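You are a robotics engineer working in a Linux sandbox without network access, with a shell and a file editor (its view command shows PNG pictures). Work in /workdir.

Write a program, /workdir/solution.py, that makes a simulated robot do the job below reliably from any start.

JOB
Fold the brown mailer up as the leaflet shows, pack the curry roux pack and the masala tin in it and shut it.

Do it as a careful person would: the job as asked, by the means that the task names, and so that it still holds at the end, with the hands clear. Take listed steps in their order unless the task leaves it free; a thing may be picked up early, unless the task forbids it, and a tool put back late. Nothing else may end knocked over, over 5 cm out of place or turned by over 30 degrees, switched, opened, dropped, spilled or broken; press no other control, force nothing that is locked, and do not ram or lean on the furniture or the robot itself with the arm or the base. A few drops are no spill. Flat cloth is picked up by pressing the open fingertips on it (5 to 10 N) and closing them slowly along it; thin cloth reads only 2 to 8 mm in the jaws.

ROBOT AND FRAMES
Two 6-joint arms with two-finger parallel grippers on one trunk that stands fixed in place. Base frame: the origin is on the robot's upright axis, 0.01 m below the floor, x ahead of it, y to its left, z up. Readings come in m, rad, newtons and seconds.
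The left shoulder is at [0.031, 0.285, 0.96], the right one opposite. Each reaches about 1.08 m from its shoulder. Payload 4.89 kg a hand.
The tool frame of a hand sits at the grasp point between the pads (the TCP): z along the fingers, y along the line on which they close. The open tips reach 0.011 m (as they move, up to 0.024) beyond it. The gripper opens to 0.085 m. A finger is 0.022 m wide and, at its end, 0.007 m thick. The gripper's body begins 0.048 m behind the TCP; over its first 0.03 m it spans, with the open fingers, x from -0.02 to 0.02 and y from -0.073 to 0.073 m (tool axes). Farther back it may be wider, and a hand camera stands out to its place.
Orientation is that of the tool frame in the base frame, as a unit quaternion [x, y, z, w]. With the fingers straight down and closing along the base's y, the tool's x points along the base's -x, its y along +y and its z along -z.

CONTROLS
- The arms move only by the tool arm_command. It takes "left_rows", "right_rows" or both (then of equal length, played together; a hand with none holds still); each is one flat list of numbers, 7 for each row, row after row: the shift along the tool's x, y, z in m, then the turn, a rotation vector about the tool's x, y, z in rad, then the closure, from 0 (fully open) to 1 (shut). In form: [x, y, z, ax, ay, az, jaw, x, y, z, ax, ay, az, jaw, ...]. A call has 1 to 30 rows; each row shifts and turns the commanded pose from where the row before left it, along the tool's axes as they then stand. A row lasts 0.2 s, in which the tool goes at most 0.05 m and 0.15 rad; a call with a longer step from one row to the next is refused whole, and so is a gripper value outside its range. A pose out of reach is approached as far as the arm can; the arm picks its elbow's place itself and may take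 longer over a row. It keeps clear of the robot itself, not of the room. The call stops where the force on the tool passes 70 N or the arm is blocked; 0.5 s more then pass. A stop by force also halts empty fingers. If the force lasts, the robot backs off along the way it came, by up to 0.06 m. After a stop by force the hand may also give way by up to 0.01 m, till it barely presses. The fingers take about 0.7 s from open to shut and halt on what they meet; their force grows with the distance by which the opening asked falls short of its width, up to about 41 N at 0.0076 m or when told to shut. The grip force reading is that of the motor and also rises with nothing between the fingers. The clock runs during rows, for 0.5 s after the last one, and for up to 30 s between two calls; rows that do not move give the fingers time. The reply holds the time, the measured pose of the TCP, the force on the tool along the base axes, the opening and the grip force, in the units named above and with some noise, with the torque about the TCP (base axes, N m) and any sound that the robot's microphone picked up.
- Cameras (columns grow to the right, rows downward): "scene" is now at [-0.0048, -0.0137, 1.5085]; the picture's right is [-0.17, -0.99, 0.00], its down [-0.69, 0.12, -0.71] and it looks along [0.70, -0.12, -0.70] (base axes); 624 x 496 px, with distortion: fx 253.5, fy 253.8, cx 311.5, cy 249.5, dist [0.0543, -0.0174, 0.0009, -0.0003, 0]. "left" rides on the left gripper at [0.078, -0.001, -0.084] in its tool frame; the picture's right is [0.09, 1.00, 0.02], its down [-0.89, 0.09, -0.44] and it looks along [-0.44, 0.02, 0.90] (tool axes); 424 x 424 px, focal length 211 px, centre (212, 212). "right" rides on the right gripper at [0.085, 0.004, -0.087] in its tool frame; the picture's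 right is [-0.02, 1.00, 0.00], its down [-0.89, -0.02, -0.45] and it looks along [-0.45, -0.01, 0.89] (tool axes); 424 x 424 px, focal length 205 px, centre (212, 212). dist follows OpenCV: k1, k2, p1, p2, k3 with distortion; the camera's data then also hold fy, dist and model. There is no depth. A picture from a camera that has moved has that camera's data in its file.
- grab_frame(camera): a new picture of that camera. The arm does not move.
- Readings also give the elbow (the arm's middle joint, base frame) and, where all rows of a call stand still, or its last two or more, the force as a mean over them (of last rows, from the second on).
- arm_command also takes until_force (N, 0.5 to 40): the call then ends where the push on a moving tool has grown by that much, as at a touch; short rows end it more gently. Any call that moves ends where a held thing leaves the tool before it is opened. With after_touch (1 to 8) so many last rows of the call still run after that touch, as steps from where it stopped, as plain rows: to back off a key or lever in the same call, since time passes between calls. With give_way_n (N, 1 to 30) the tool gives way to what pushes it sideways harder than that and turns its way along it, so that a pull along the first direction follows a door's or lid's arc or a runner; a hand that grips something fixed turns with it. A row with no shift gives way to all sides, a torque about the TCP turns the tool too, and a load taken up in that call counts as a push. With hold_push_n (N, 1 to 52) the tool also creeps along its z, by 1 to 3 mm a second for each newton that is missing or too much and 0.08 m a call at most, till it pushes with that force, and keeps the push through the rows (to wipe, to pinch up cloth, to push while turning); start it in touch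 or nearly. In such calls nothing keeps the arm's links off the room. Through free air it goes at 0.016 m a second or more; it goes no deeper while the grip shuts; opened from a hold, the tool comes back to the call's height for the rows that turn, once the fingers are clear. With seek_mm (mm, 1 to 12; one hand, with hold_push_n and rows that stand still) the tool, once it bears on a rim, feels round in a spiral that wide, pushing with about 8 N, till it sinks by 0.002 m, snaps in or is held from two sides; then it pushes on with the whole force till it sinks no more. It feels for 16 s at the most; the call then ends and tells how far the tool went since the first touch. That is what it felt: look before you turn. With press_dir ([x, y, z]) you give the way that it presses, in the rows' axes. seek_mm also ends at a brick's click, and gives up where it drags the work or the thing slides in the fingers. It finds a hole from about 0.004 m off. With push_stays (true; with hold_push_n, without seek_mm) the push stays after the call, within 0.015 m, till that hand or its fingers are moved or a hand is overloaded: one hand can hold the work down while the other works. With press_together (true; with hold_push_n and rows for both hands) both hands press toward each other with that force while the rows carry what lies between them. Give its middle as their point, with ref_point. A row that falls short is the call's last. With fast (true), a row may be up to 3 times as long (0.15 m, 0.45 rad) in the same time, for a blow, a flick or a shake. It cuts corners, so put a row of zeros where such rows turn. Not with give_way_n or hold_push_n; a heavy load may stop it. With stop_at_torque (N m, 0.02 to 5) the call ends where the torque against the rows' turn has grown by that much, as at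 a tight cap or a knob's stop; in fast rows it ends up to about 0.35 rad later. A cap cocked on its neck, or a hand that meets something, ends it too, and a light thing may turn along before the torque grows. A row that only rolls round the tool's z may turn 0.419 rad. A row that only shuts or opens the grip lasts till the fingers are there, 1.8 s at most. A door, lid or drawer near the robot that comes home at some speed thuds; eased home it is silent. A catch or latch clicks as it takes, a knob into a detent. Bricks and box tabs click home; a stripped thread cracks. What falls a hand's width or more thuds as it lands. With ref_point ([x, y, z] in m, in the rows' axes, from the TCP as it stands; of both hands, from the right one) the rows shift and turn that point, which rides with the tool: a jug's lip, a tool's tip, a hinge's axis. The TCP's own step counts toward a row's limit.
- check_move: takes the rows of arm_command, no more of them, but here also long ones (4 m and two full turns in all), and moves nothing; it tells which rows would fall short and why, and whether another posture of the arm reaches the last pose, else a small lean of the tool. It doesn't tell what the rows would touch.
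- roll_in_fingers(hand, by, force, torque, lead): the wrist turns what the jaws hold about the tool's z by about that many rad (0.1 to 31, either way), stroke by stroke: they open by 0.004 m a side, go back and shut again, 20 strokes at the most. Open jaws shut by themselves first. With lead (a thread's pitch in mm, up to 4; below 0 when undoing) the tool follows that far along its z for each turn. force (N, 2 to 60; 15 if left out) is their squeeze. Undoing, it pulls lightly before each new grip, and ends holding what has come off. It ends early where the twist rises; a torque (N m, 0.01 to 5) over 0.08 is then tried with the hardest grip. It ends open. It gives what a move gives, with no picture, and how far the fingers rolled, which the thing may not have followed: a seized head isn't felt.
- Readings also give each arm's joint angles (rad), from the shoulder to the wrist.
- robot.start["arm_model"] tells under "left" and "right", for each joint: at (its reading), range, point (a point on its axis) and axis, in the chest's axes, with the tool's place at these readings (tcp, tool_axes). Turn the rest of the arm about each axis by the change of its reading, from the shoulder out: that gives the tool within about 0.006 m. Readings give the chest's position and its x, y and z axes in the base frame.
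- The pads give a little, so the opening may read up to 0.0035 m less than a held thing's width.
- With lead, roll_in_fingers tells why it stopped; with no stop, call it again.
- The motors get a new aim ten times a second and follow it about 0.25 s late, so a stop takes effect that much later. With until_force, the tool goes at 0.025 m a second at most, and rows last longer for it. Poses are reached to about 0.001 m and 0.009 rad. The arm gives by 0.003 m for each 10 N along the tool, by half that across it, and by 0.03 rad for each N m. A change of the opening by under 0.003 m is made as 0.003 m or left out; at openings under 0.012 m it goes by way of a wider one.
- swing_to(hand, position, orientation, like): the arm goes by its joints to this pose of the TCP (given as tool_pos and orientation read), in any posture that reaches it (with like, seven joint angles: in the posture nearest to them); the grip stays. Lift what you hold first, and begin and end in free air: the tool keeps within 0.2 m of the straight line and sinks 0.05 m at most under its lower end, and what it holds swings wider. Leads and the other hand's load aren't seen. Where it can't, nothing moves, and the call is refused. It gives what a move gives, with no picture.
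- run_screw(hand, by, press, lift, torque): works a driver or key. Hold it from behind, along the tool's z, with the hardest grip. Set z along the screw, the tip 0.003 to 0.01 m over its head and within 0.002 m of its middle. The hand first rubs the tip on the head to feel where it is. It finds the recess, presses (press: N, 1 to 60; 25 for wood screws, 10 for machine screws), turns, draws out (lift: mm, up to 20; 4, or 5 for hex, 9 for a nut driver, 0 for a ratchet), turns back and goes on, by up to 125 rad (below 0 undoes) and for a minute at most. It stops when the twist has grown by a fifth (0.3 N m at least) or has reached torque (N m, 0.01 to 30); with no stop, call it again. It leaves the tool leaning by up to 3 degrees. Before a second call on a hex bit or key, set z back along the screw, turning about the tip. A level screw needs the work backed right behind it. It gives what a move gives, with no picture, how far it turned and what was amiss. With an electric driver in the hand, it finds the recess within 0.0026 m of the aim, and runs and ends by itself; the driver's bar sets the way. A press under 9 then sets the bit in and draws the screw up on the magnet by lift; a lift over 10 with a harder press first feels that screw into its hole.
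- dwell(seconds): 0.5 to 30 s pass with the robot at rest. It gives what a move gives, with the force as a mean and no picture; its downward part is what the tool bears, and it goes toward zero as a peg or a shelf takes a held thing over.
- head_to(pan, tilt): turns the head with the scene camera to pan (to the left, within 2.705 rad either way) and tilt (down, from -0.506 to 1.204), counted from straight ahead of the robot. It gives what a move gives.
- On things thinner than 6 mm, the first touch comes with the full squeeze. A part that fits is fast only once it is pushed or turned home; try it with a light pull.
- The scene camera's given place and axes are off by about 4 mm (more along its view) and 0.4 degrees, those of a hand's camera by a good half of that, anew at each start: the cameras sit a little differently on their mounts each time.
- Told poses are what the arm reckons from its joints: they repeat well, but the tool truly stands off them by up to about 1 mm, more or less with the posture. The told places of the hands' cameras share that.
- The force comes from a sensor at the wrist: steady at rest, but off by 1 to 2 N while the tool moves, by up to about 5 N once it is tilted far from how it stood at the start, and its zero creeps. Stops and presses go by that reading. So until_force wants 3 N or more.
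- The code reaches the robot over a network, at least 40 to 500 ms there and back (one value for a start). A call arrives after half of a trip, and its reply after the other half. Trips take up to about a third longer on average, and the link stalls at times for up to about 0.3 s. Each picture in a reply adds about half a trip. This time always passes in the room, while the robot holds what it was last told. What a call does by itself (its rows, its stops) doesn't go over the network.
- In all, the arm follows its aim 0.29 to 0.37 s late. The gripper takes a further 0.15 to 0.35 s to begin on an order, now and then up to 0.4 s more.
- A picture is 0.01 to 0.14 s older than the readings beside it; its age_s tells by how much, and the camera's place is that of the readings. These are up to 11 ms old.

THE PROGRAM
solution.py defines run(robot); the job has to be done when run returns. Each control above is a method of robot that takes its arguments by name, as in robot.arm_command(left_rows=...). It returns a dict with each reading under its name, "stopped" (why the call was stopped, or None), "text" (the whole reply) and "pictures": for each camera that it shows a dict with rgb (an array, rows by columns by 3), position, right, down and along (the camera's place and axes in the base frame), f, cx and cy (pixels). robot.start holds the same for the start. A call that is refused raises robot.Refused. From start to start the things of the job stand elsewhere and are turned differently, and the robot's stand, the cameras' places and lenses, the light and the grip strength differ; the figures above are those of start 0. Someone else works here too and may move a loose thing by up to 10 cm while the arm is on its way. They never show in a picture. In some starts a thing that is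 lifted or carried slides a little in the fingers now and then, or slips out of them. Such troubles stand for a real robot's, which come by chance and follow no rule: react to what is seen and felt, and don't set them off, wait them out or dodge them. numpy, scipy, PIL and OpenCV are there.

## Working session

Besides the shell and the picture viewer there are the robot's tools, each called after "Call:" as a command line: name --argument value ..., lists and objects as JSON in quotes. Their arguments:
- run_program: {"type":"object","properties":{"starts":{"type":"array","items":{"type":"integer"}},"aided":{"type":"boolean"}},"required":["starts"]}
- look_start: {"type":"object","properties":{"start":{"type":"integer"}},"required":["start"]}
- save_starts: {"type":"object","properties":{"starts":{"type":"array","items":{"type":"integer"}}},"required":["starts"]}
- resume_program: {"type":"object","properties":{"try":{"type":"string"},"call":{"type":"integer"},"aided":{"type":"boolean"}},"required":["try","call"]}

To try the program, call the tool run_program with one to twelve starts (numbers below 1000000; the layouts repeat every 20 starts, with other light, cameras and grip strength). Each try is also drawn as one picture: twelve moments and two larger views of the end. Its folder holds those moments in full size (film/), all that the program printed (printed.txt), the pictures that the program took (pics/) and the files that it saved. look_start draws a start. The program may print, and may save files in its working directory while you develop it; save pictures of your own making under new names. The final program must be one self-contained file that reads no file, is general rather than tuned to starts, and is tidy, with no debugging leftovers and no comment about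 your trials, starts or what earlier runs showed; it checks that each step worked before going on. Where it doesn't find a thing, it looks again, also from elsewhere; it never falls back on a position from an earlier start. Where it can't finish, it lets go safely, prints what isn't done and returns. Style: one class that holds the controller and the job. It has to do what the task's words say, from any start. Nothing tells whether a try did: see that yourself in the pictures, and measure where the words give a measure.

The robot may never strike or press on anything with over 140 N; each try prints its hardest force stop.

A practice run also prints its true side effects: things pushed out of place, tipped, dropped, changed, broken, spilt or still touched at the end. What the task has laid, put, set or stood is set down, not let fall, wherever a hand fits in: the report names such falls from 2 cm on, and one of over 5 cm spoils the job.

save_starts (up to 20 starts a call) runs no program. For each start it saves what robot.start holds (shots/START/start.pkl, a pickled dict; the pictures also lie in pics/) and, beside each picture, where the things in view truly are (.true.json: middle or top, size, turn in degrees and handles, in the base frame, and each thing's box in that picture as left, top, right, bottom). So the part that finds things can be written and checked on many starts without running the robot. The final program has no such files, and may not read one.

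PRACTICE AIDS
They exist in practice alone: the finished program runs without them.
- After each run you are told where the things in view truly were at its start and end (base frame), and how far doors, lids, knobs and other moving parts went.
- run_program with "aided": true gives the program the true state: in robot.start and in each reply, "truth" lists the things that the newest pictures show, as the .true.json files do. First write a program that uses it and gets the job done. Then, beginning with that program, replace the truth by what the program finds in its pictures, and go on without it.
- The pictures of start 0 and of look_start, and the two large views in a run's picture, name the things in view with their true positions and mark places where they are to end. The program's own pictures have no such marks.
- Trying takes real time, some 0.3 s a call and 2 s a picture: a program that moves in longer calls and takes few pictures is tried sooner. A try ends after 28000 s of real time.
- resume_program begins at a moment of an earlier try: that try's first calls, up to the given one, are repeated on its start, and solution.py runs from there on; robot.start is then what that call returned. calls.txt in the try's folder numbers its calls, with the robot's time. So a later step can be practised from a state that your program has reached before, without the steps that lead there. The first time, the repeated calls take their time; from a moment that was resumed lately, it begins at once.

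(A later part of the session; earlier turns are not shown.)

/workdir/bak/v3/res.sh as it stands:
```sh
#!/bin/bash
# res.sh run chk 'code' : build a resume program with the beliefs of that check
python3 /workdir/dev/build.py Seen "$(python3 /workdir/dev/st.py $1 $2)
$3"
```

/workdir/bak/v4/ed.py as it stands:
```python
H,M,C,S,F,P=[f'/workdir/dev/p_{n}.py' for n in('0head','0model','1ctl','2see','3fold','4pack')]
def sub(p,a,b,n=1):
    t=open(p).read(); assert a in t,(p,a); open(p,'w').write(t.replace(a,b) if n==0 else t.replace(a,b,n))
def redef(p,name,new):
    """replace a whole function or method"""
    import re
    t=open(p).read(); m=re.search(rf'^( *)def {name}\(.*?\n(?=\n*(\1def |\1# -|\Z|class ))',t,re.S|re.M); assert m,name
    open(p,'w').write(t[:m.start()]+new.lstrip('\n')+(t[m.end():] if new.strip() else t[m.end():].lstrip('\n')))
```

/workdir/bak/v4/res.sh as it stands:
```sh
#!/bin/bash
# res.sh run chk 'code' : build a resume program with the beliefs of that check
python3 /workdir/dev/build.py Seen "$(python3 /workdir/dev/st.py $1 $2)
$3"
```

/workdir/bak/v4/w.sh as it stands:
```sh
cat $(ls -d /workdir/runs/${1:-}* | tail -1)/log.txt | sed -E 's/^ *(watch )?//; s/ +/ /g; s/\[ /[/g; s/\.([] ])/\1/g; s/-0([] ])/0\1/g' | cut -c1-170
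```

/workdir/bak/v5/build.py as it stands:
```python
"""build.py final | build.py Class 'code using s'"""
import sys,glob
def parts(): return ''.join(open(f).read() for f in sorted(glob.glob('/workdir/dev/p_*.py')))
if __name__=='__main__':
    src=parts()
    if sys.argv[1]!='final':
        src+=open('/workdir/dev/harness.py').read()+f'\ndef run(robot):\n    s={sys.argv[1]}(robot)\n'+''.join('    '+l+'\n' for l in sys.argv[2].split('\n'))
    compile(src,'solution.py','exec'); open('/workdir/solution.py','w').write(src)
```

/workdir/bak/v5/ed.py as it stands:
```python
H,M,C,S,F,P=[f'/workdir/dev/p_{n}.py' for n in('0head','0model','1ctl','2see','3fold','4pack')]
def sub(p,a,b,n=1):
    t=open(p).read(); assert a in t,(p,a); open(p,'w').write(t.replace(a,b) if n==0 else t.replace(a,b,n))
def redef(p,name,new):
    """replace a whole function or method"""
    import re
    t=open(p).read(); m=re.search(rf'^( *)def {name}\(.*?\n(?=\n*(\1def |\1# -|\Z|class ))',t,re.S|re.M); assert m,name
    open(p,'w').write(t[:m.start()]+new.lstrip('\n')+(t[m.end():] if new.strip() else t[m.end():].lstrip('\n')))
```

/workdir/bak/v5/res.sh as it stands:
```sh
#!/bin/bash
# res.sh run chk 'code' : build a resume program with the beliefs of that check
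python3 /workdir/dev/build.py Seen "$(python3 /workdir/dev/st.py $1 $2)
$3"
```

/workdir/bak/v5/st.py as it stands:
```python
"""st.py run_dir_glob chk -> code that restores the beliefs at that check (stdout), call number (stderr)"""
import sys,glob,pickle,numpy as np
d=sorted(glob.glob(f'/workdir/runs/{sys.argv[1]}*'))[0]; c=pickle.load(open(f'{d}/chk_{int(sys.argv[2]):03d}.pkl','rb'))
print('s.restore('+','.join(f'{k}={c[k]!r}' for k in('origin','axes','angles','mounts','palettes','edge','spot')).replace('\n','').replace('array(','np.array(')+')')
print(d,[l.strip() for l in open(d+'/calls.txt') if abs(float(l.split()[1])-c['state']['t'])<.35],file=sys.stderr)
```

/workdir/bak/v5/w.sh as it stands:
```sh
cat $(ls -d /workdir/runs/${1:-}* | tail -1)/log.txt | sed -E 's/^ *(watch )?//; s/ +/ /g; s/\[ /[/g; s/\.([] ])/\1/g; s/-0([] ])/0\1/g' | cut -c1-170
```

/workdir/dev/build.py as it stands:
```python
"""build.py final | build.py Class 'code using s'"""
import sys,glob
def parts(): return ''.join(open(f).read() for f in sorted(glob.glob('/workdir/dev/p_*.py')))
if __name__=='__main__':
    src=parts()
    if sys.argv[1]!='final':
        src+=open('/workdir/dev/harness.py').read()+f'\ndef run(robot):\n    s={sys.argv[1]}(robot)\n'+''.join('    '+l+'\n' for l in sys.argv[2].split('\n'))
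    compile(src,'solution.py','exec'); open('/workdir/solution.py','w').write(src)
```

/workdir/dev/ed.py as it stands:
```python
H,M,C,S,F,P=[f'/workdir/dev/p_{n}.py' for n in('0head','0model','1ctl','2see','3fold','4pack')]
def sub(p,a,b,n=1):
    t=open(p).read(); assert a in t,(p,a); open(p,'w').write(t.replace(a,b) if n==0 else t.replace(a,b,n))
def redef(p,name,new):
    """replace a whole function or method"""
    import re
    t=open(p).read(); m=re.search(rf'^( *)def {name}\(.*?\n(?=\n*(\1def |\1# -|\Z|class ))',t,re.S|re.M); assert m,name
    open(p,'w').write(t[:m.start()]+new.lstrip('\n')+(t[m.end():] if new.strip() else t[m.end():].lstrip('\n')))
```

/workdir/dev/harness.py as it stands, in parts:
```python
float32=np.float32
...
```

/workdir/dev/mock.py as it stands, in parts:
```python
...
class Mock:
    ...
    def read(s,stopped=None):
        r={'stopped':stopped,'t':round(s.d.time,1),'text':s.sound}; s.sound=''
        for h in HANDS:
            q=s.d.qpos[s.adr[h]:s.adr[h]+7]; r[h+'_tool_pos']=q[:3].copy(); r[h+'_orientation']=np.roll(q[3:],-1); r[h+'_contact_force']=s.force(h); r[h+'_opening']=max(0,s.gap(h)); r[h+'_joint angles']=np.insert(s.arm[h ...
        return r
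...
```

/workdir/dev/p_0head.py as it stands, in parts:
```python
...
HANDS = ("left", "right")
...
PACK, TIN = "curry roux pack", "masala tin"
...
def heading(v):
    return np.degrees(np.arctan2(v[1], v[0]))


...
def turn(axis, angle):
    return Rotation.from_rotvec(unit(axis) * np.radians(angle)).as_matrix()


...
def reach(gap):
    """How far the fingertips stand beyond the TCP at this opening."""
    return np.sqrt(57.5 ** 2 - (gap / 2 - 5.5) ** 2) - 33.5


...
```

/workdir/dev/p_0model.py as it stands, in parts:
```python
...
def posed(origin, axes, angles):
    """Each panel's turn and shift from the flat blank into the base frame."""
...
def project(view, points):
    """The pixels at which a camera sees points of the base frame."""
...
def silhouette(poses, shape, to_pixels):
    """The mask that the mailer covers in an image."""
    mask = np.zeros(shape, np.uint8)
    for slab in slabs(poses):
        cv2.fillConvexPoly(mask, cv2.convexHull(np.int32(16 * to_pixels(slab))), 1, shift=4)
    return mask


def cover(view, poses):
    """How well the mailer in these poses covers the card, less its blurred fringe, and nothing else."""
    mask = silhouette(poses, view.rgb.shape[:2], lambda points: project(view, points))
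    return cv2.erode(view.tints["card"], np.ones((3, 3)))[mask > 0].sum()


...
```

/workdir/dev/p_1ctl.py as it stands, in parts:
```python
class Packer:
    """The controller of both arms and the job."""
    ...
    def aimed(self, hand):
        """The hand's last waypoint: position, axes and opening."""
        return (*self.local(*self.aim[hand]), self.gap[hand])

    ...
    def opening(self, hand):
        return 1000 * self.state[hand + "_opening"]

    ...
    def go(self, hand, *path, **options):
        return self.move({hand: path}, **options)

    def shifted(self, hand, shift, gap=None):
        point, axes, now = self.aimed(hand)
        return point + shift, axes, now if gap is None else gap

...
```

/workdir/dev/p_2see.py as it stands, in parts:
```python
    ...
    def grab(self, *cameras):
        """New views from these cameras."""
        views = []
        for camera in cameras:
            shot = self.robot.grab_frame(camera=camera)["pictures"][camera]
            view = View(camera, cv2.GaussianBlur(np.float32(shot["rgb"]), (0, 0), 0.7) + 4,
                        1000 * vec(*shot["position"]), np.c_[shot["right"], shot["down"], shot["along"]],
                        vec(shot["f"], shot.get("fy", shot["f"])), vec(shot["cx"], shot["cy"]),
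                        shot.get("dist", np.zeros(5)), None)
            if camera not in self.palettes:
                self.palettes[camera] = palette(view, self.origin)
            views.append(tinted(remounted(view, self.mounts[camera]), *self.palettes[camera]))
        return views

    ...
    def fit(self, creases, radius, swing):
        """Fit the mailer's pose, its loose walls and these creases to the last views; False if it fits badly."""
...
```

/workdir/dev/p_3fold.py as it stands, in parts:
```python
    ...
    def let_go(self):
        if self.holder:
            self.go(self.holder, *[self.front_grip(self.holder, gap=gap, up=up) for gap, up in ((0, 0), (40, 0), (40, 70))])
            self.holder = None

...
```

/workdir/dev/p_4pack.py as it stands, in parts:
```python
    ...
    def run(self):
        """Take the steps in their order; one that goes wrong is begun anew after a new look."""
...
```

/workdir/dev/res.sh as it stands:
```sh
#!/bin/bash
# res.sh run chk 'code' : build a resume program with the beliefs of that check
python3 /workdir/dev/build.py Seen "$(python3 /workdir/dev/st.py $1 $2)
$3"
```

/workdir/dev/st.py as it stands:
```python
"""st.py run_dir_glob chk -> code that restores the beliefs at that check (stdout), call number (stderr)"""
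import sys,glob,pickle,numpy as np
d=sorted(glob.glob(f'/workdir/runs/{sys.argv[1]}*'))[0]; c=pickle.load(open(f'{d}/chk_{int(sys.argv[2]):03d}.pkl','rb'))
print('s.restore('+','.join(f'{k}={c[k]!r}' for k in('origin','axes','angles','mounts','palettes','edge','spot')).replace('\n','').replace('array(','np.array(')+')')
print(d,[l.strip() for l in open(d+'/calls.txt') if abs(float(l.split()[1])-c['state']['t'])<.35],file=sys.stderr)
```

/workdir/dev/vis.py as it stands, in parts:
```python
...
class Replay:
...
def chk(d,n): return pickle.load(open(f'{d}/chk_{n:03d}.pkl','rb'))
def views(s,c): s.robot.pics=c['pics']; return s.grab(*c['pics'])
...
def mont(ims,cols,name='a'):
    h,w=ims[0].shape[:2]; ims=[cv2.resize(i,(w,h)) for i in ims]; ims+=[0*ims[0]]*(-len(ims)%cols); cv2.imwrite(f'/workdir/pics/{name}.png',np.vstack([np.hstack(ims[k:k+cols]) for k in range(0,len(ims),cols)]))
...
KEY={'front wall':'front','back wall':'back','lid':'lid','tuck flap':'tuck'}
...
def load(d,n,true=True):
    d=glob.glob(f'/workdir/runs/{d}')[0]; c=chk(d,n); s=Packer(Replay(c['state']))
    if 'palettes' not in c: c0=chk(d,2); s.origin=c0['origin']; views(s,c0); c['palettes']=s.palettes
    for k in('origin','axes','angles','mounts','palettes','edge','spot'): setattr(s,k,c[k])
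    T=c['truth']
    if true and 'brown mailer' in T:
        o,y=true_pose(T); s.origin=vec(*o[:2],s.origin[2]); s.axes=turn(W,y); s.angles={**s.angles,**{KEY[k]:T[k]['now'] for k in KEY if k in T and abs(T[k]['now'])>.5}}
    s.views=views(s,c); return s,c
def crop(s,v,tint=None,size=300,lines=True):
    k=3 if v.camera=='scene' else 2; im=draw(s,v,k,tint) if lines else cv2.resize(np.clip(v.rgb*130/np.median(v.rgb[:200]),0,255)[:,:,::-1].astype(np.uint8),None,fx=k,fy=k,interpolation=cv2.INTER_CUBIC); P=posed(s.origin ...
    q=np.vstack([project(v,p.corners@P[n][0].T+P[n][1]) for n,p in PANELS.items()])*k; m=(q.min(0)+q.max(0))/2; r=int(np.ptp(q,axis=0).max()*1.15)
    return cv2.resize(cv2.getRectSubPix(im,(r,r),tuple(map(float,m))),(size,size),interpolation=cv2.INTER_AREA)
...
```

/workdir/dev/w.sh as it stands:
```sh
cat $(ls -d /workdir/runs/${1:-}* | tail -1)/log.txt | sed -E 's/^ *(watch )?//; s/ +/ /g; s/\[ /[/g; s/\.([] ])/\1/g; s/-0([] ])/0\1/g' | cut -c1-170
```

```bash
cd /workdir && cat > /tmp/b.py <<'EOF'
exec(open('/workdir/dev/vis.py').read())
s,c=load('042_start115',15)
mont([crop(s,v,None,330,False) for v in s.views]+[crop(s,v,'card',330) for v in s.views],3)
for a in (0,15,33,50,70,89,110): print(a,[round(cover(v,posed(s.origin,s.axes,{**s.angles,'front':a}))) for v in s.views])
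print(s.palettes)
EOF
python3 /tmp/b.py; sed -n '/packing the curry/,/packing the masala/p' runs/042_start116/log.txt | cut -c1-200 | sed -E 's/ +/ /g'; awk '$2>635 && $2<667' runs/042_start116/calls.txt | cut -c1-100
```

```text
0 [23060, 23437, 3709]
15 [23076, 23625, 3913]
33 [22623, 23721, 4226]
50 [21818, 23350, 3921]
70 [20622, 22270, 3875]
89 [19091, 20817, 3854]
110 [18734, 19829, 3829]
{'left': (array([1., 1., 1.], dtype=float32), 0.34839002043008804), 'right': (array([1., 1., 1.], dtype=float32), 0.36987248063087463), 'scene': (array([1., 1., 1.], dtype=float32), 0.43533092737197876)}
 == packing the curry roux pack 566.7 maxF 18
 [591.4] 17 loc 417 d [-0. -1.] 0 err [-0.5 -1.3 0.2] -0.1
 [602.6] 18 curry sl 2 [-3. -1.] 120 58 at [959. 316. 745.] 0
 [607.5] 19 curry l 1 [-2. -1.] 121 59 at [959. 316. 745.] 0
 [619.8] 20 curry sl 2 [-1. -0.] 120 58 at [918. 321. 745.] 0
 [624.0] 21 curry l 1 [-2. -1.] 121 59 at [918. 321. 745.] 0
 [627.2] 22 curry l 1 [-0. -0.] 120 57 at [918. 321. 745.] 0
 TROUBLE 655.5 Trouble('a move was stopped: stopped in row 3 (right hand): the force on the tool passed its limit at 70 N (the readings are from after the stop); the commanded pose is now the measu
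 t 664.3 TEXT ['heard: thud, thud']
 [665.3] 23 loc 500 d [-4. -8.] 2 err [-0.3 -0.4 0.2] -0.2
 == packing the curry roux pack 665.3 maxF 2
 packed curry [-1. -0. 12.] 0
 == packing the masala tin 665.3 maxF 0
249 635.3 s arm_command
250 637.1 s arm_command
251 639.0 s arm_command
252 640.4 s arm_command
253 641.4 s arm_command
254 644.5 s arm_command
255 648.2 s arm_command
256 649.4 s arm_command
257 654.4 s arm_command
258 655.5 s arm_command
259 657.8 s arm_command
260 659.4 s arm_command
261 664.3 s arm_command
262 665.3 s arm_command
263 665.4 s grab_frame
264 665.6 s grab_frame
265 665.7 s grab_frame
```

View /workdir/pics/a.png

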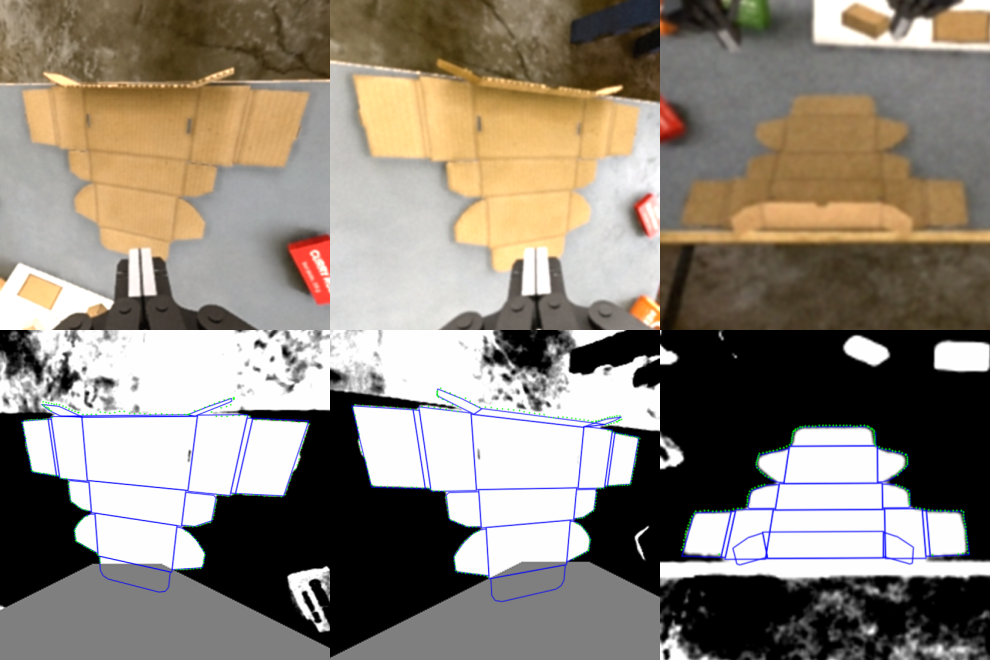

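```bash
cd /workdir; sh dev/res.sh 042_start116 17 's.first=9; s.last=10; s.watch=("pack",); s.cams=("scene","right"); s.run()'
```

```text
/workdir/runs/042_start116 ['220 591.4 s arm_command', '221 591.6 s grab_frame']
```

Call:
resume_program --try "042_start116" --call 220 --aided true

```text
start 116: the program ran to its end; ended at 681 s after 113 calls; force stops 0; side effects: none; picture: runs/043_start116/film.png
truly, at the start (base frame, m): brown mailer middle [0.758, -0.045, 0.738], turned -72.0 degrees; curry roux pack middle [0.959, 0.316, 0.745], turned 80.0 degrees; brown mailer inside top [0.762, -0.044, 0.739], turned -72.0 degrees; masala tin middle [0.871, -0.299, 0.745], turned -79.0 degrees; brown mailer left inner wall middle [0.698, 0.139, 0.738], turned to -0.0 degrees (shut 90.0, open 0.0); brown mailer left wall top middle [0.709, 0.107, 0.738], turned to -0.0 degrees (shut 90.0, open 0.0); brown mailer left outer wall middle [0.719, 0.074, 0.738], turned to -0.0 degrees (shut 90.0, open 0.0); brown mailer left back ear middle [0.801, 0.087, 0.738], turned to 0.0 degrees (shut 90.0, open 0.0); brown mailer left front ear middle [0.646, 0.037, 0.738], turned to -0.0 degrees (shut 90.0, open 0.0); brown mailer left lid wing middle [0.882, 0.105, 0.738], turned to 0.0 degrees (shut 90.0, open 0.0); brown mailer back wall middle [0.837, -0.02, 0.738], turned to -0.0 degrees (shut 90.0, open 0.0); brown mailer front wall middle [0.679, -0.07, 0.738], turned to 0.0 degrees (shut 90.0, open 0.0); brown mailer right front ear middle [0.715, -0.177, 0.738], turned to -0.0 degrees (shut 90.0, open 0.0); brown mailer lid middle [0.914, 0.005, 0.738], turned to -0.0 degrees (shut 90.0, open 0.0); brown mailer right inner wall middle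 [0.817, -0.229, 0.738], turned to -0.0 degrees (shut 90.0, open 0.0); brown mailer right wall top middle [0.807, -0.197, 0.738], turned to -0.0 degrees (shut 90.0, open 0.0)
truly, at the end (base frame, m): brown mailer middle [0.668, 0.002, 0.738], turned -88.0 degrees; curry roux pack middle [0.661, 0.003, 0.748], turned 91.0 degrees; brown mailer inside top [0.672, 0.002, 0.739], turned -88.0 degrees; masala tin middle [0.871, -0.299, 0.745], turned -79.0 degrees; brown mailer tuck flap middle [0.725, 0.003, 0.928], turned to 1.0 degrees (shut 90.0, open 0.0); brown mailer left lid wing middle [0.719, 0.108, 0.85], turned to 0.2 degrees (shut 90.0, open 0.0); brown mailer right lid wing middle [0.725, -0.102, 0.85], turned to 0.1 degrees (shut 90.0, open 0.0); brown mailer lid middle [0.722, 0.003, 0.851], turned to -1.5 degrees (shut 90.0, open 0.0); brown mailer right wall top middle [0.67, -0.089, 0.8], turned to 93.3 degrees (shut 90.0, open 0.0); brown mailer left wall top middle [0.665, 0.092, 0.8], turned to 93.2 degrees (shut 90.0, open 0.0); brown mailer right outer wall middle [0.671, -0.092, 0.769], turned to 89.6 degrees (shut 90.0, open 0.0); brown mailer right inner wall middle [0.67, -0.085, 0.77], turned to 86.0 degrees (shut 90.0, open 0.0); brown mailer left outer wall middle [0.665, 0.095, 0.769], turned to 89.6 degrees (shut 90.0, open 0.0); brown mailer left inner wall middle [0.665, 0.088, 0.77], turned to 86.2 degrees (shut 90.0, open 0.0); brown mailer right front ear middle [0.641, -0.089, 0.768], turned to 89.4 degrees (shut 90.0, open 0.0); brown mailer left front ear middle [0.636, 0.091, 0.768], turned to 89.4 degrees (shut 90.0, open 0.0)
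truly, parts that move: brown mailer left inner wall turns from 90 (shut) to 0 (open) degrees: -0 at the start, -0 to 102.3 on the way, 86.2 at the end; brown mailer left wall top turns from 90 (shut) to 0 (open) degrees: -0 at the start, -0 to 98.6 on the way, 93.2 at the end; brown mailer left outer wall turns from 90 (shut) to 0 (open) degrees: -0 at the start, -0.1 to 90.7 on the way, 89.6 at the end; brown mailer left back ear turns from 90 (shut) to 0 (open) degrees: 0 at the start, -30.1 to 159.1 on the way, 89.4 at the end; brown mailer left front ear turns from 90 (shut) to 0 (open) degrees: -0 at the start, -36.4 to 167.8 on the way, 89.4 at the end; brown mailer left lid wing turns from 90 (shut) to 0 (open) degrees: 0 at the start, 0 to 0.2 on the way, 0.2 at the end; brown mailer back wall turns from 90 (shut) to 0 (open) degrees: -0 at the start, -0 to 148.7 on the way, 89.1 at the end; brown mailer front wall turns from 90 (shut) to 0 (open) degrees: 0 at the start, 0 to 148.9 on the way, 89.2 at the end
```

```bash
cd /workdir && sh dev/w.sh 043 | tail -32 | cut -c1-150; cat > /tmp/b.py <<'EOF'
exec(open('/workdir/dev/vis.py').read())
fs=sorted(glob.glob('/workdir/runs/043*/chk_*'))
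for f in fs[2:5]+fs[-12:]:
    c=pickle.load(open(f,'rb')); st=c['state']; o=[f[-7:-4]]
    for h in HANDS:
        p=1000*np.array(st[h+'_tool_pos']); R=Rotation.from_quat(st[h+'_orientation']).as_matrix()
        o+=[(p+R[:,2]*reach(1000*st[h+'_opening'])-c['origin'])@c['axes'],np.array(st[h+'_contact_force'])@c['axes']]
    print(*o)
EOF
python3 /tmp/b.py; grep -i -A2 TROUBLE runs/042_start116/log.txt | cut -c1-400; grep "65[45]\." runs/042_start116/log.txt | cut -c1-300; ls runs/042_start116/film
```

```text
614.6 take 6 #10 l[1 -2 0]g0
617.5 slide 2 #11 l[1 -5 15]g0
619.5 slide 3 #12 l[2 4 15]g0 cur[-322 247 9 -10 0]
621.4 slide 5 #13 l[2 -1 0]g0
623.9 slide 5 #14 l[1 0 0]g0
625.1 slide 5 #15 l[1 0 0]g0
[625.1] 16 curry sl 2 [-2 0] 121 58 at [917 321 745] 0
628.8 find 6 #17 l[0 -1 0]g0
[628.8] 18 curry l 1 [-1 -1] 121 59 at [917 321 745] 0
632.3 take 13 #19 l[1 -2 1]g80
633.6 take 13 #20 l[1 -1 1]g80
[633.6] 21 curry l 1 [-1 0] 120 57 at [917 321 745] 0
635.6 take 19 #22 l[1 -1 1]g80
638.1 take 20 #23 l[1 -1 0]g80
640.0 take 23 #24 l[0 0 0]g61
641.9 take 23 #25 l[0 0 0]g57
643.8 take 23 #26 l[1 1 -1]g54 cur[-322 245 9 -9 0]
646.1 take 23 #27 l[1 1 0]g54
648.4 take 23 #28 l[1 0 0]g54
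650.0 bring_over 3 #29 l[1 0 -1]g54 cur[-322 245 24 -9 0]
651.3 bring_over 4 #30 l[1 -1 -1]g54
654.8 bring_over 5 #31 l[1 0 -1]g54 cur[-261 -25 25 0 3]
658.8 bring_over 6 #32 l[1 0 0]g54 cur[0 -26 95 0 3]
660.3 set_down 5 #33 l[1 -1 0]g54 cur[-1 -10 95 0 3]
665.6 set_down 6 lid:-3 #34 l[1 1 2]g54 cur[-1 -6 20 0 3]
668.3 set_down 11 #35 l[1 1 0]g60 bro[-1 0 2 1 0] cur[-1 -7 12 0 0]
671.0 set_down 12 #36 l[1 0 1]g61
672.9 look 7 #37 r[0 0 0]g0
678.2 look 7 lbe:89 #38 l[1 0 -1]g0 r[0 0 1]g0
679.5 look 7 #39 r[0 1 1]g0
[679.5] 40 loc 486 d [-1 -2] 2 err [-0.3 -0.2 0.2] -0.0
packed curry [-1 -6 12] 0
003 [-108.6   52.8  278. ] [ 0.5  0.5 -0.8] [ 98.8 -25.8  66.3] [-0.   0.6  1.1]
004 [-108.6   52.6  278.1] [ 0.3  0.6 -0.7] [ 98.6 -25.7  62.9] [ 0.5 -1.9 12. ]
005 [-108.6   52.6  278.1] [ 0.3  0.6 -0.7] [ 98.6 -25.7  62.9] [ 0.5 -1.9 12. ]
029 [-320.9  244.3   24.2] [ 1.4 -0.3 -1.4] [ 98.6 -25.3  62.9] [ 0.7 -1.3 11.7]
030 [-320.9  244.3   24.2] [ 1.2 -0.6 -1.4] [ 98.6 -25.2  62.9] [ 0.6 -1.2 12.1]
031 [-259.5  -24.5   25.3] [ 1.   0.4 -1. ] [ 98.6 -25.2  62.9] [ 0.5 -1.2 11.9]
032 [  0.8 -26.5  95.2] [ 0.5 -0.3 -0.3] [ 98.7 -25.1  62.9] [-0.1 -0.7 11.9]
033 [ -0.1 -10.2  95.2] [ 0.5 -0.7 -0.5] [ 98.6 -25.1  62.9] [ 0.4 -0.7 12. ]
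034 [-0.1 -6.  20.4] [0.6 0.8 1.5] [ 98.7 -25.1  62.9] [ 0.5 -0.9 11.8]
035 [-0.2 -6.2 21.7] [1.4 0.8 0.4] [ 98.5 -25.1  62.8] [-0.1 -0.7 11.4]
036 [ -0.2 -31.2 111.5] [0.7 0.1 0.6] [ 98.7 -24.7  62.9] [ 0.  -0.4 11.2]
037 [ -0.1 -31.2 111.6] [ 1.  -0.2  0.5] [ 98.9 -25.5  87.9] [0.3 0.1 0.1]
038 [-109.    51.3  278.1] [ 1.4 -0.3 -0.8] [108.2  52.  278.9] [0.2 0.2 0.6]
039 [-109.    51.3  278. ] [ 1.4 -0.3 -0.9] [108.2  52.  277.8] [0.2 0.5 0.8]
040 [-105.7   56.7  278. ] [ 1.4 -0.3 -0.9] [111.4  49.9 277.8] [0.2 0.5 0.8]
    TROUBLE 655.5 Trouble('a move was stopped: stopped in row 3 (right hand): the force on the tool passed its limit at 70 N (the readings are from after the stop); the commanded pose is now the measured one')
    t 664.3 TEXT ['heard: thud, thud']
    [665.3] 23 loc 500 d [-4. -8.] 2 err [-0.3 -0.4  0.2] -0.2
    TROUBLE 655.5 Trouble('a move was stopped: stopped in row 3 (right hand): the force on the tool passed its limit at 70 N (the readings are from after the stop); the commanded pose is now the measured one')
00_0s.png
01_46s.png
02_102s.png
03_223s.png
04_391s.png
05_510s.png
06_598s.png
07_677s.png
08_811s.png
09_856s.png
10_901s.png
11_956s.png
```

```bash
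cd /workdir && sh dev/res.sh 042_start116 22 'def show(tag):
    st=s.state; o=[tag,st["t"],st["stopped"]]
    for h in HANDS:
        p,R=s.local(*s.measured(h)); o+=[p+R[:,2]*reach(s.opening(h)),s.force(h),round(s.opening(h),1)]
    print(*o)
show("start")
w=s.opening("left")
s.state=robot.arm_command(left_rows=[x for e in (0,4,7.5,7.5,7.5) for x in (0,0,0,0,0,0,1-(w+e)/85)]); show("opened")
print([l for l in s.state["text"].split("\n") if not l.startswith(("left_","right_","chest","head"))])
for c in ("scene","left","right"): s.robot.grab_frame(camera=c)
s.dump("x")
for n in ("brown mailer",PACK):
    t=s.robot.T.get(n); print(n,t and ((1000*np.array(t["centre"])-s.origin)@s.axes,t["tilt"]))'
```

```text
/workdir/runs/042_start116 ['243 627.2 s arm_command', '244 627.3 s grab_frame']
```

Call:
resume_program --try "042_start116" --call 257 --aided true

```text
start 116: the program ran to its end; ended at 656 s after 4 calls; force stops 1, the hardest at 70 N; side effects: order box right roll is still touched; order box front is still touched; order box lid is still touched; picture: runs/044_start116/film.png
truly, at the start (base frame, m): brown mailer middle [0.758, -0.045, 0.738], turned -72.0 degrees; curry roux pack middle [0.959, 0.316, 0.745], turned 80.0 degrees; brown mailer inside top [0.762, -0.044, 0.739], turned -72.0 degrees; masala tin middle [0.871, -0.299, 0.745], turned -79.0 degrees; brown mailer left inner wall middle [0.698, 0.139, 0.738], turned to -0.0 degrees (shut 90.0, open 0.0); brown mailer left wall top middle [0.709, 0.107, 0.738], turned to -0.0 degrees (shut 90.0, open 0.0); brown mailer left outer wall middle [0.719, 0.074, 0.738], turned to -0.0 degrees (shut 90.0, open 0.0); brown mailer left back ear middle [0.801, 0.087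, 0.738], turned to 0.0 degrees (shut 90.0, open 0.0); brown mailer left front ear middle [0.646, 0.037, 0.738], turned to -0.0 degrees (shut 90.0, open 0.0); brown mailer left lid wing middle [0.882, 0.105, 0.738], turned to 0.0 degrees (shut 90.0, open 0.0); brown mailer back wall middle [0.837, -0.02, 0.738], turned to -0.0 degrees (shut 90.0, open 0.0); brown mailer front wall middle [0.679, -0.07, 0.738], turned to 0.0 degrees (shut 90.0, open 0.0); brown mailer right front ear middle [0.715, -0.177, 0.738], turned to -0.0 degrees (shut 90.0, open 0.0); brown mailer lid middle [0.914, 0.005, 0.738], turned to -0.0 degrees (shut 90.0, open 0.0); brown mailer right inner wall middle [0.817, -0.229, 0.738], turned to -0.0 degrees (shut 90.0, open 0.0); brown mailer right wall top middle [0.807, -0.197, 0.738], turned to -0.0 degrees (shut 90.0, open 0.0)
truly, at the end (base frame, m): brown mailer middle [0.669, 0.001, 0.738], turned -90.0 degrees; curry roux pack middle [0.663, 0.002, 0.748], turned 89.0 degrees; brown mailer inside top [0.673, 0.001, 0.739], turned -90.0 degrees; brown mailer right wall top middle [0.669, -0.089, 0.8], turned to 94.0 degrees (shut 90.0, open 0.0); brown mailer front wall middle [0.617, 0.001, 0.769], turned to 88.3 degrees (shut 90.0, open 0.0); brown mailer right front ear middle [0.639, -0.089, 0.768], turned to 89.4 degrees (shut 90.0, open 0.0); brown mailer right outer wall middle [0.669, -0.093, 0.769], turned to 89.6 degrees (shut 90.0, open 0.0); brown mailer back wall middle [0.722, 0.001, 0.769], turned to 87.3 degrees (shut 90.0, open 0.0); brown mailer right inner wall middle [0.669, -0.085, 0.769], turned to 85.4 degrees (shut 90.0, open 0.0); brown mailer right back ear middle [0.699, -0.089, 0.769], turned to 89.4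 degrees (shut 90.0, open 0.0); brown mailer left inner wall middle [0.67, 0.087, 0.77], turned to 85.9 degrees (shut 90.0, open 0.0); brown mailer right lid wing middle [0.728, -0.104, 0.85], turned to 0.1 degrees (shut 90.0, open 0.0); brown mailer left front ear middle [0.64, 0.091, 0.768], turned to 89.4 degrees (shut 90.0, open 0.0); brown mailer left wall top middle [0.67, 0.091, 0.8], turned to 93.4 degrees (shut 90.0, open 0.0); brown mailer left outer wall middle [0.67, 0.095, 0.769], turned to 89.6 degrees (shut 90.0, open 0.0); brown mailer left back ear middle [0.7, 0.091, 0.769], turned to 89.4 degrees (shut 90.0, open 0.0)
truly, parts that move: brown mailer left inner wall turns from 90 (shut) to 0 (open) degrees: -0 at the start, -0 to 85.9 on the way, 85.9 at the end; brown mailer left wall top turns from 90 (shut) to 0 (open) degrees: -0 at the start, -0 to 93.5 on the way, 93.4 at the end; brown mailer left outer wall turns from 90 (shut) to 0 (open) degrees: -0 at the start, -0 to 89.6 on the way, 89.6 at the end; brown mailer left back ear turns from 90 (shut) to 0 (open) degrees: 0 at the start, 0 to 89.4 on the way, 89.4 at the end; brown mailer left front ear turns from 90 (shut) to 0 (open) degrees: -0 at the start, -0 to 89.4 on the way, 89.4 at the end; brown mailer left lid wing turns from 90 (shut) to 0 (open) degrees: 0 at the start, 0 to 0.2 on the way, 0.2 at the end; brown mailer back wall turns from 90 (shut) to 0 (open) degrees: -0 at the start, -0 to 90.1 on the way, 87.3 at the end; brown mailer front wall turns from 90 (shut) to 0 (open) degrees: 0 at the start, 0 to 90.2 on the way, 88.3 at the end
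start 654.4 stopped in row 21 (left hand): the force on the tool changed by as much as was asked; the commanded pose now lies on the row's line, as far along as the tool got [ 0.5 -4.9 20.3] [1.6 1.  1.5] 53.7 [ 99.5 -24.6  62.7] [ 1.1 -1.7 11.8] 0.0
opened 655.5 stopped in row 3 (right hand): the force on the tool passed its limit at 70 N (the readings are from after the stop); the commanded pose is now the measured one [ 0.6 -5.  21.4] [ 1.8 -0.5  0.8] 57.9 [ 98.9 -24.9  62.9] [-0.8  0.3  3.1] 0.0
['t: 655.5', "left joints allow a turn about the tool's z of: [1.92, -4.189]", 'stops so far: 1, the hardest at 70 N', 'stopped in row 3 (right hand): the force on the tool passed its limit at 70 N (the readings are from after the stop); the commanded pose is now the measured one']
brown mailer (array([-0.5, -0.3,  1.8]), 0)
curry roux pack (array([-1.5, -6.3, 11.8]), 0)
```

```bash
cd /workdir; cat dev/tv.py; nproc; cat > /tmp/e.py <<'EOF'
exec(open('dev/ed.py').read())
redef(P,'stand_clear','''
    def stand_clear(self):
        """Set down and let go of whatever the hands hold, and draw them back, the one that holds the box last."""
        for hand in sorted(HANDS, key=lambda hand: hand in self.pressing or hand == self.holder):
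            if self.gap[hand] > 30 and self.opening(hand) - self.gap[hand] > 2:
                self.go(hand, self.shifted(hand, -100 * W), step=4, until_force=5)
            gap, fingers = np.clip(self.opening(hand) + 7.5, 20, 85), self.aimed(hand)[1][:, 2]
            self.go(hand, *[self.shifted(hand, -back * fingers, gap) for back in (0, 0, 0, 70)], step=15)
        self.holder = None
''')
EOF
python3 /tmp/e.py
```

```text
"""tv.py run.. : refit each saved locate from disturbed beliefs; prints pose error and verified creases"""
exec(open('/workdir/dev/vis.py').read())
EXP={'front':88,'back':88,'front ear':95,'back ear':95,'outer':90,'wing':100,'lid':90}
for d in [x for a in sys.argv[1:] for x in sorted(glob.glob('/workdir/runs/'+a))]:
    d=d.split('/')[-1]; prev=None; out=[]; E=[]
    for n in range(2,len(glob.glob(f'/workdir/runs/{d}/chk_*'))+1):
        if chk('/workdir/runs/'+d,n)['tag']!='loc': continue
        s,c=load(d,n); o,a,A=s.origin,s.axes,dict(s.angles)
        for k in KEY:
            if k in c['truth']: A[KEY[k]]=c['truth'][k]['now']*(abs(c['truth'][k]['now'])>3)
        prev=prev or A; base=lambda k:k if isinstance(k,str) else k[0]
        cr=[k for k in A if base(k) in EXP and A[k]-prev[k]>40]
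        s.angles={**A,'back':prev['back'],'front':prev['front'],**{k:EXP[base(k)] for k in cr}}; s.origin=o+(9,-7,0); s.axes=turn(W,3)@a
        ok=s.fit(cr,140,40); e=np.r_[((s.origin-o)@a)[:2],heading(a.T@s.axes@U)]; E.append(e)
        if abs(e).max()>1.5 or not ok: out.append(f'#{n}{e}{"" if ok else "FAIL"}')
        out+=[f'{base(k)}={s.angles[k]:.0f}/{A[k]:.0f}' for k in cr+[k for k in('front','back') if abs(s.angles[k]-A[k])>5 and k not in cr]]
        if cr and 'neg' in dir():
            s,_=load(d,last); s.angles={**prev,**{k:EXP[base(k)] for k in cr}}; s.fit(cr,140,40); out.append('('+','.join(f'{s.angles[k]:.0f}' for k in cr)+')')
        prev=A; last=n; neg=1
    print(d,'rms',np.sqrt(np.mean(np.square(E),0)),*out)
2
```

```bash
cd /workdir && cat > /tmp/e.py <<'EOF'
exec(open('dev/ed.py').read())
redef(P,'stand_clear','''
    def stand_clear(self):
        """Set down and let go of whatever the hands hold, and draw them back, the one that holds the box last."""
        for hand in sorted(set(HANDS) - {self.holder}, key=lambda hand: (hand in self.pressing, hand)):
            if self.gap[hand] > 30 and self.opening(hand) - self.gap[hand] > 2:
                self.go(hand, self.shifted(hand, -100 * W), step=4, until_force=5)
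            gap, fingers = min(85, self.opening(hand) + 7.5), self.aimed(hand)[1][:, 2]
            self.go(hand, *[self.shifted(hand, -back * fingers, gap) for back in (0, 0, 0, 70)], step=15)
        self.let_go()
''')
redef(M,'tinted','''
def tinted(view, grey, card, edge):
    """The view in balanced colours, with a map from -1 to 1 for the card and for each thing.

    The card's map is 0 behind the fingers, and at most 0 off the table's edge, where the floor may look like card.
    """
    rgb = view.rgb / grey
    red, yellow = np.log(rgb) @ np.float32((1, -1, 0)), np.log(rgb) @ np.float32((0, 1, -1))
    x, y = np.moveaxis((np.indices(red.shape[::-1]).T - view.centre) / view.focal, -1, 0)
    clear = (view.camera == "scene") | (y < 0.07 + 0.5 * np.maximum(0, abs(x) - 0.15))
    light = np.sqrt(rgb[..., 0] / np.percentile(rgb[..., 0][clear], 80))
    tests = {"card": [(light * yellow / card - 0.6) / 0.15, (red - 0.02) / 0.04],
             PACK: [(red - 0.5 * abs(yellow) - 0.5) / 0.1],
             TIN: [(-red - 0.14) / 0.1, (yellow - 0.14) / 0.1]}
    if edge:
        rays = np.dstack([x, y, 1 + view.dist[0] * (x * x + y * y)]) @ view.axes.T
        tests["card"].append(rays @ np.cross(edge[0] + 4 * edge[1] - view.position, np.cross(W, edge[1])) > 0)
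    tints = {name: np.clip(np.min(test, axis=0), -1, 1) * (clear | (name != "card")) for name, test in tests.items()}
    return view._replace(rgb=rgb, tints=tints)
''')
sub(S,'*self.palettes[camera]))','*self.palettes[camera], self.edge))')
EOF
python3 /tmp/e.py; cat > dev/tv2.py <<'EOF'
"""tv2.py run.. : refit saved locates from disturbed beliefs in parallel; summary only"""
exec(open('/workdir/dev/vis.py').read())
import os
from multiprocessing import Pool
exec(os.environ.get('PATCH',''))
EXP={'front':88,'back':88,'front ear':95,'back ear':95,'outer':90,'wing':100,'lid':90,'tuck':56}
base=lambda k:k if isinstance(k,str) else k[0]
def one(d):
    prev=None; out=[]; E=[]
    for n in range(2,len(glob.glob(f'/workdir/runs/{d}/chk_*'))+1):
        if chk('/workdir/runs/'+d,n)['tag']!='loc': continue
        s,c=load(d,n); o,a,A=s.origin,s.axes,dict(s.angles)
        if 'brown mailer' not in c['truth']: continue
        for k in KEY:
            if k in c['truth']: A[KEY[k]]=c['truth'][k]['now']*(abs(c['truth'][k]['now'])>3)
        prev=prev or A
        cr=[k for k in A if base(k) in EXP and A[k]-prev[k]>28]
        s.angles={**c['angles'],'back':prev['back'],'front':prev['front'],**{k:EXP[base(k)] if k not in('lid','tuck') else A[k] for k in cr}}; s.origin=o+(9,-7,0); s.axes=turn(W,3)@a
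        inl=[]; ref=s.refine; s.refine=lambda *x,**k:(inl.append(ref(*x,**k)),inl[-1])[1]
        ok=s.fit(cr,140,40); e=np.r_[((s.origin-o)@a)[:2],heading(a.T@s.axes@U)]; E.append(np.r_[e,max(inl[-3:])])
        if abs(e).max()>2.6 or not ok: out.append(f'#{n}{e}{"" if ok else "FAIL"}')
        out+=[f'#{n}{base(k)}={s.angles[k]:.0f}/{A[k]:.0f}' for k in set(cr)|{'front','back'} if abs(s.angles[k]-A[k])>(25 if 'ear' in base(k) else 13 if k=='tuck' else 7)]
        prev=A
    return d,out,E
cv2.setNumThreads(1); AE=[]
for d,out,E in Pool().map(one,[x.split('/')[-1] for a in sys.argv[1:] for x in sorted(glob.glob('/workdir/runs/'+a))],1):
    AE+=E
    if out: print(d[-3:],*out)
AE=np.array(AE); print(len(AE),'rms',np.sqrt(np.mean(AE[:,:3]**2,0)).round(2).tolist(),'max',abs(AE[:,:3]).max(0),'min count',np.sort(AE[:,3])[:5])
EOF
export OMP_NUM_THREADS=1 OPENBLAS_NUM_THREADS=1; time timeout 570 python3 dev/tv2.py '042*'
```

```text
102 #33[ 1.3 -2.7 -0.1]
106 #27[1.  3.2 0.2]
109 #23[-1.1  3.  -0.3]
110 #27[ 0.1  2.9 -0.4] #32[-0.  -4.9 -0.2]
116 #28[ 0.2 -4.4 -0. ]
117 #18back=82/73 #21[ 4.3 -0.9  0.1] #27[ 4.9 -1.1 -0.2] #33[ 4.3 -0.8  0.1] #34[ 3.1 -1.5  0.1] #37lid=82/51 #39[ 3.7 -0.4 -0. ]
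193 rms [0.97, 1.03, 0.19] max [4.9 4.9 1.1] min count [287. 289. 299. 301. 305.]
real	3m12.743s
user	5m32.992s
sys	0m1.923s
```

```bash
cd /workdir && cat > /tmp/b.py <<'EOF'
exec(open('/workdir/dev/vis.py').read())
ims=[]
for d,n in (('042_start117',27),('042_start110',32),('042_start116',28)):
    s,c=load(d,n); ims+=[crop(s,s.views[0],None,300),crop(s,s.views[0],'card',300),crop(s,s.views[1],None,300),crop(s,s.views[2],None,300)]
    print(d,s.edge[0],s.origin,{k:v.round(1) for k,v in s.mounts.items()},{k:round(v[1],2) for k,v in s.palettes.items()})
mont(ims,4)
EOF
python3 /tmp/b.py
```

```text
042_start117 [695.2  65.3 747.3] [763.8  -0.6 747.3] {'scene': array([-1.1, -0.3, -2. ,  0.3, -0.3,  0.1]), 'left': array([ 0.6,  2.4,  0.2, -0. ,  0.2,  0.1]), 'right': array([0., 0., 0., 0., 0., 0.])} {'left': 0.29, 'right': 0.27, 'scene': 0.3}
042_start110 [622.9  96.7 745.9] [683.6   2.2 745.9] {'scene': array([ 0.4,  3.4, -8.2, -0.5, -0. ,  0.5]), 'left': array([ 4.9,  3.7,  5.6, -0.1, -0. ,  0.2]), 'right': array([ 3. , -0.7,  3.7, -0.1,  0.2,  0.2])} {'left': 0.42, 'right': 0.36, 'scene': 0.36}
042_start116 [597.5 -31.  736.2] [662.9   4.6 736.2] {'scene': array([-1. ,  2.6, -5.5, -0.2, -0.2,  0.4]), 'left': array([ 2.5,  1. , -3.5, -0.2,  0.1,  0.1]), 'right': array([-0.5, -1.4, -1.8, -0.2, -0. ,  0. ])} {'left': 0.41, 'right': 0.38, 'scene': 0.32}
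```

View /workdir/pics/a.png

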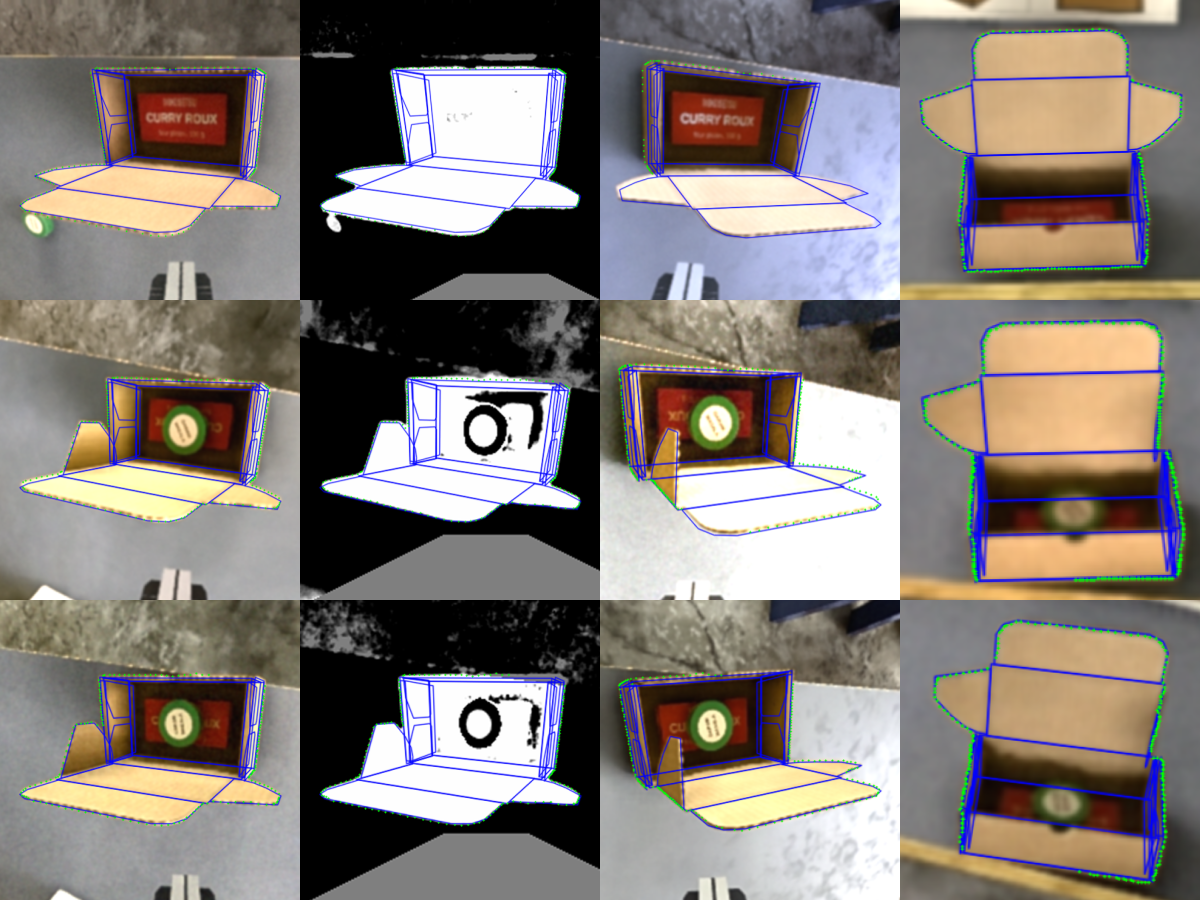

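```bash
cd /workdir && cat > /tmp/b.py <<'EOF'
exec(open('/workdir/dev/vis.py').read())
ims=[]
for d in ('042_start117','042_start110'):
    fs=sorted(glob.glob(f'/workdir/runs/{d}/pics/*right.png')); print([f[-14:] for f in fs[:4]])
    ims+=[cv2.resize(cv2.imread(f),(300,300)) for f in fs[:4]]
mont(ims,4)
np.set_printoptions(precision=2)
for d in sorted(glob.glob('/workdir/runs/042*')+glob.glob('/workdir/runs/039*')+glob.glob('/workdir/runs/037*')):
    c=chk(d,2); o=[d[-3:]]
    for cam,p in c['pics'].items():
        s=Packer(Replay(c['state'])); s.origin=c['origin']; s.axes=c['axes']; s.mounts=c['mounts']; s.palettes={cam:(np.ones(3,np.float32),.35)}; s.robot.pics=c['pics']; v=s.grab(cam)[0]
        m=silhouette(posed(s.origin,s.axes,s.angles),v.rgb.shape[:2],lambda q:project(v,q)); k=3 if cam=='scene' else 7
        inn=cv2.erode(m,np.ones((k,k)))>0; ring=(cv2.dilate(m,np.ones((4*k,4*k)))>0)&(cv2.dilate(m,np.ones((2*k,2*k)))==0)
        f=lambda x:np.log(x[:2]/x[1:]); g=np.median(v.rgb[ring],0); cd=np.median(v.rgb[inn],0); G,Y=c['palettes'][cam]
        o+=[cam[0],f(g),'e',f(G/g),'%.2f/%.2f'%(Y,f(cd/g)[1])]
    print(*o)
EOF
python3 /tmp/b.py | sed -E 's/ +/ /g; s/0\././g'
```

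```text
['/000_right.png', '/003_right.png', '/011_right.png', '/017_right.png']
['/000_right.png', '/003_right.png', '/012_right.png', '/017_right.png']
103 l [-.09 -.01] e [-.01 -.01] .34/.33 r [-.11 .04] e [ . -.01] .31/.31 s [-.06 .01] e [ . -.01] .34/.33
107 l [. .05] e [.01 .02] .37/.40 r [. .07] e [-. -.] .43/.44 s [.04 .05] e [.01 .01] .34/.36
114 l [ .02 -.09] e [ .01 -.01] .41/.39 r [-.04 .04] e [ . -.02] .41/.40 s [-.01 -.01] e [-. -.03] .41/.38
118 l [-.02 -.03] e [. .01] .31/.33 r [.04 .05] e [. .] .30/.30 s [-.11 . ] e [-.01 -.01] .33/.32
100 l [-.03 -.02] e [-. -.] .28/.27 r [-.04 -.01] e [ . -.] .26/.26 s [-.04 .01] e [-.01 -.02] .30/.28
101 l [.01 .04] e [-.01 -.01] .40/.39 r [.1 .02] e [-.01 . ] .42/.46 s [.04 .11] e [-. -.] .46/.45
105 l [-.06 .06] e [-. -.01] .35/.36 r [.04 .02] e [ . -.01] .33/.35 s [-.01 .09] e [-. -.02] .42/.40
111 l [-.02 .01] e [-.01 -.01] .41/.40 r [.04 .03] e [-. -.01] .34/.35 s [-.01 .07] e [ . -.02] .48/.46
113 l [.03 . ] e [-.01 -.02] .29/.28 r [.01 .01] e [-. -.02] .32/.31 s [ .04 -. ] e [-.01 -.02] .35/.32
119 l [-.13 .02] e [ . -.] .38/.39 r [-.04 .03] e [. .] .37/.40 s [-.05 -.04] e [-. .] .34/.35
102 l [-.1 -.06] e [-. -.01] .36/.34 r [-.2 -.11] e [.23 .22] .18/.37 s [-.06 .03] e [-.03 -.04] .43/.40
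104 l [-.04 -.02] e [-. .01] .36/.35 r [-.04 -.03] e [-. .] .35/.36 s [.02 .04] e [.01 .01] .44/.44
106 l [-.04 -.06] e [-. -.01] .37/.36 r [-.02 -.01] e [ . -.01] .33/.34 s [-.01 -.01] e [-.01 -.01] .47/.47
108 l [-.02 -.02] e [.01 . ] .32/.31 r [ .01 -.03] e [-. .] .35/.35 s [-.05 -.05] e [-.01 . ] .34/.34
109 l [-.06 .03] e [.01 .01] .38/.38 r [.05 .04] e [-. -.] .46/.48 s [.01 .02] e [ .01 -.01] .43/.42
110 l [-.04 -.03] e [. .01] .42/.43 r [-.01 .03] e [ . -.01] .36/.36 s [-.13 -.09] e [-. .02] .36/.38
112 l [-.06 .05] e [ . -.] .30/.28 r [-.02 .01] e [ . -.01] .32/.31 s [ .03 -.02] e [ . -.01] .33/.32
115 l [-.05 .02] e [ . -.02] .35/.36 r [-.03 .03] e [-. -.02] .37/.37 s [ .04 -.02] e [-.01 -.02] .44/.42
116 l [-.03 -.11] e [ .01 -. ] .41/.40 r [-.01 -.04] e [ .01 -.01] .38/.38 s [ .04 -.12] e [ . -.] .32/.32
117 l [-.07 -.08] e [. .01] .29/.30 r [-.1 -.09] e [.06 .2 ] .27/.32 s [-.09 -.08] e [-. .] .30/.30
```

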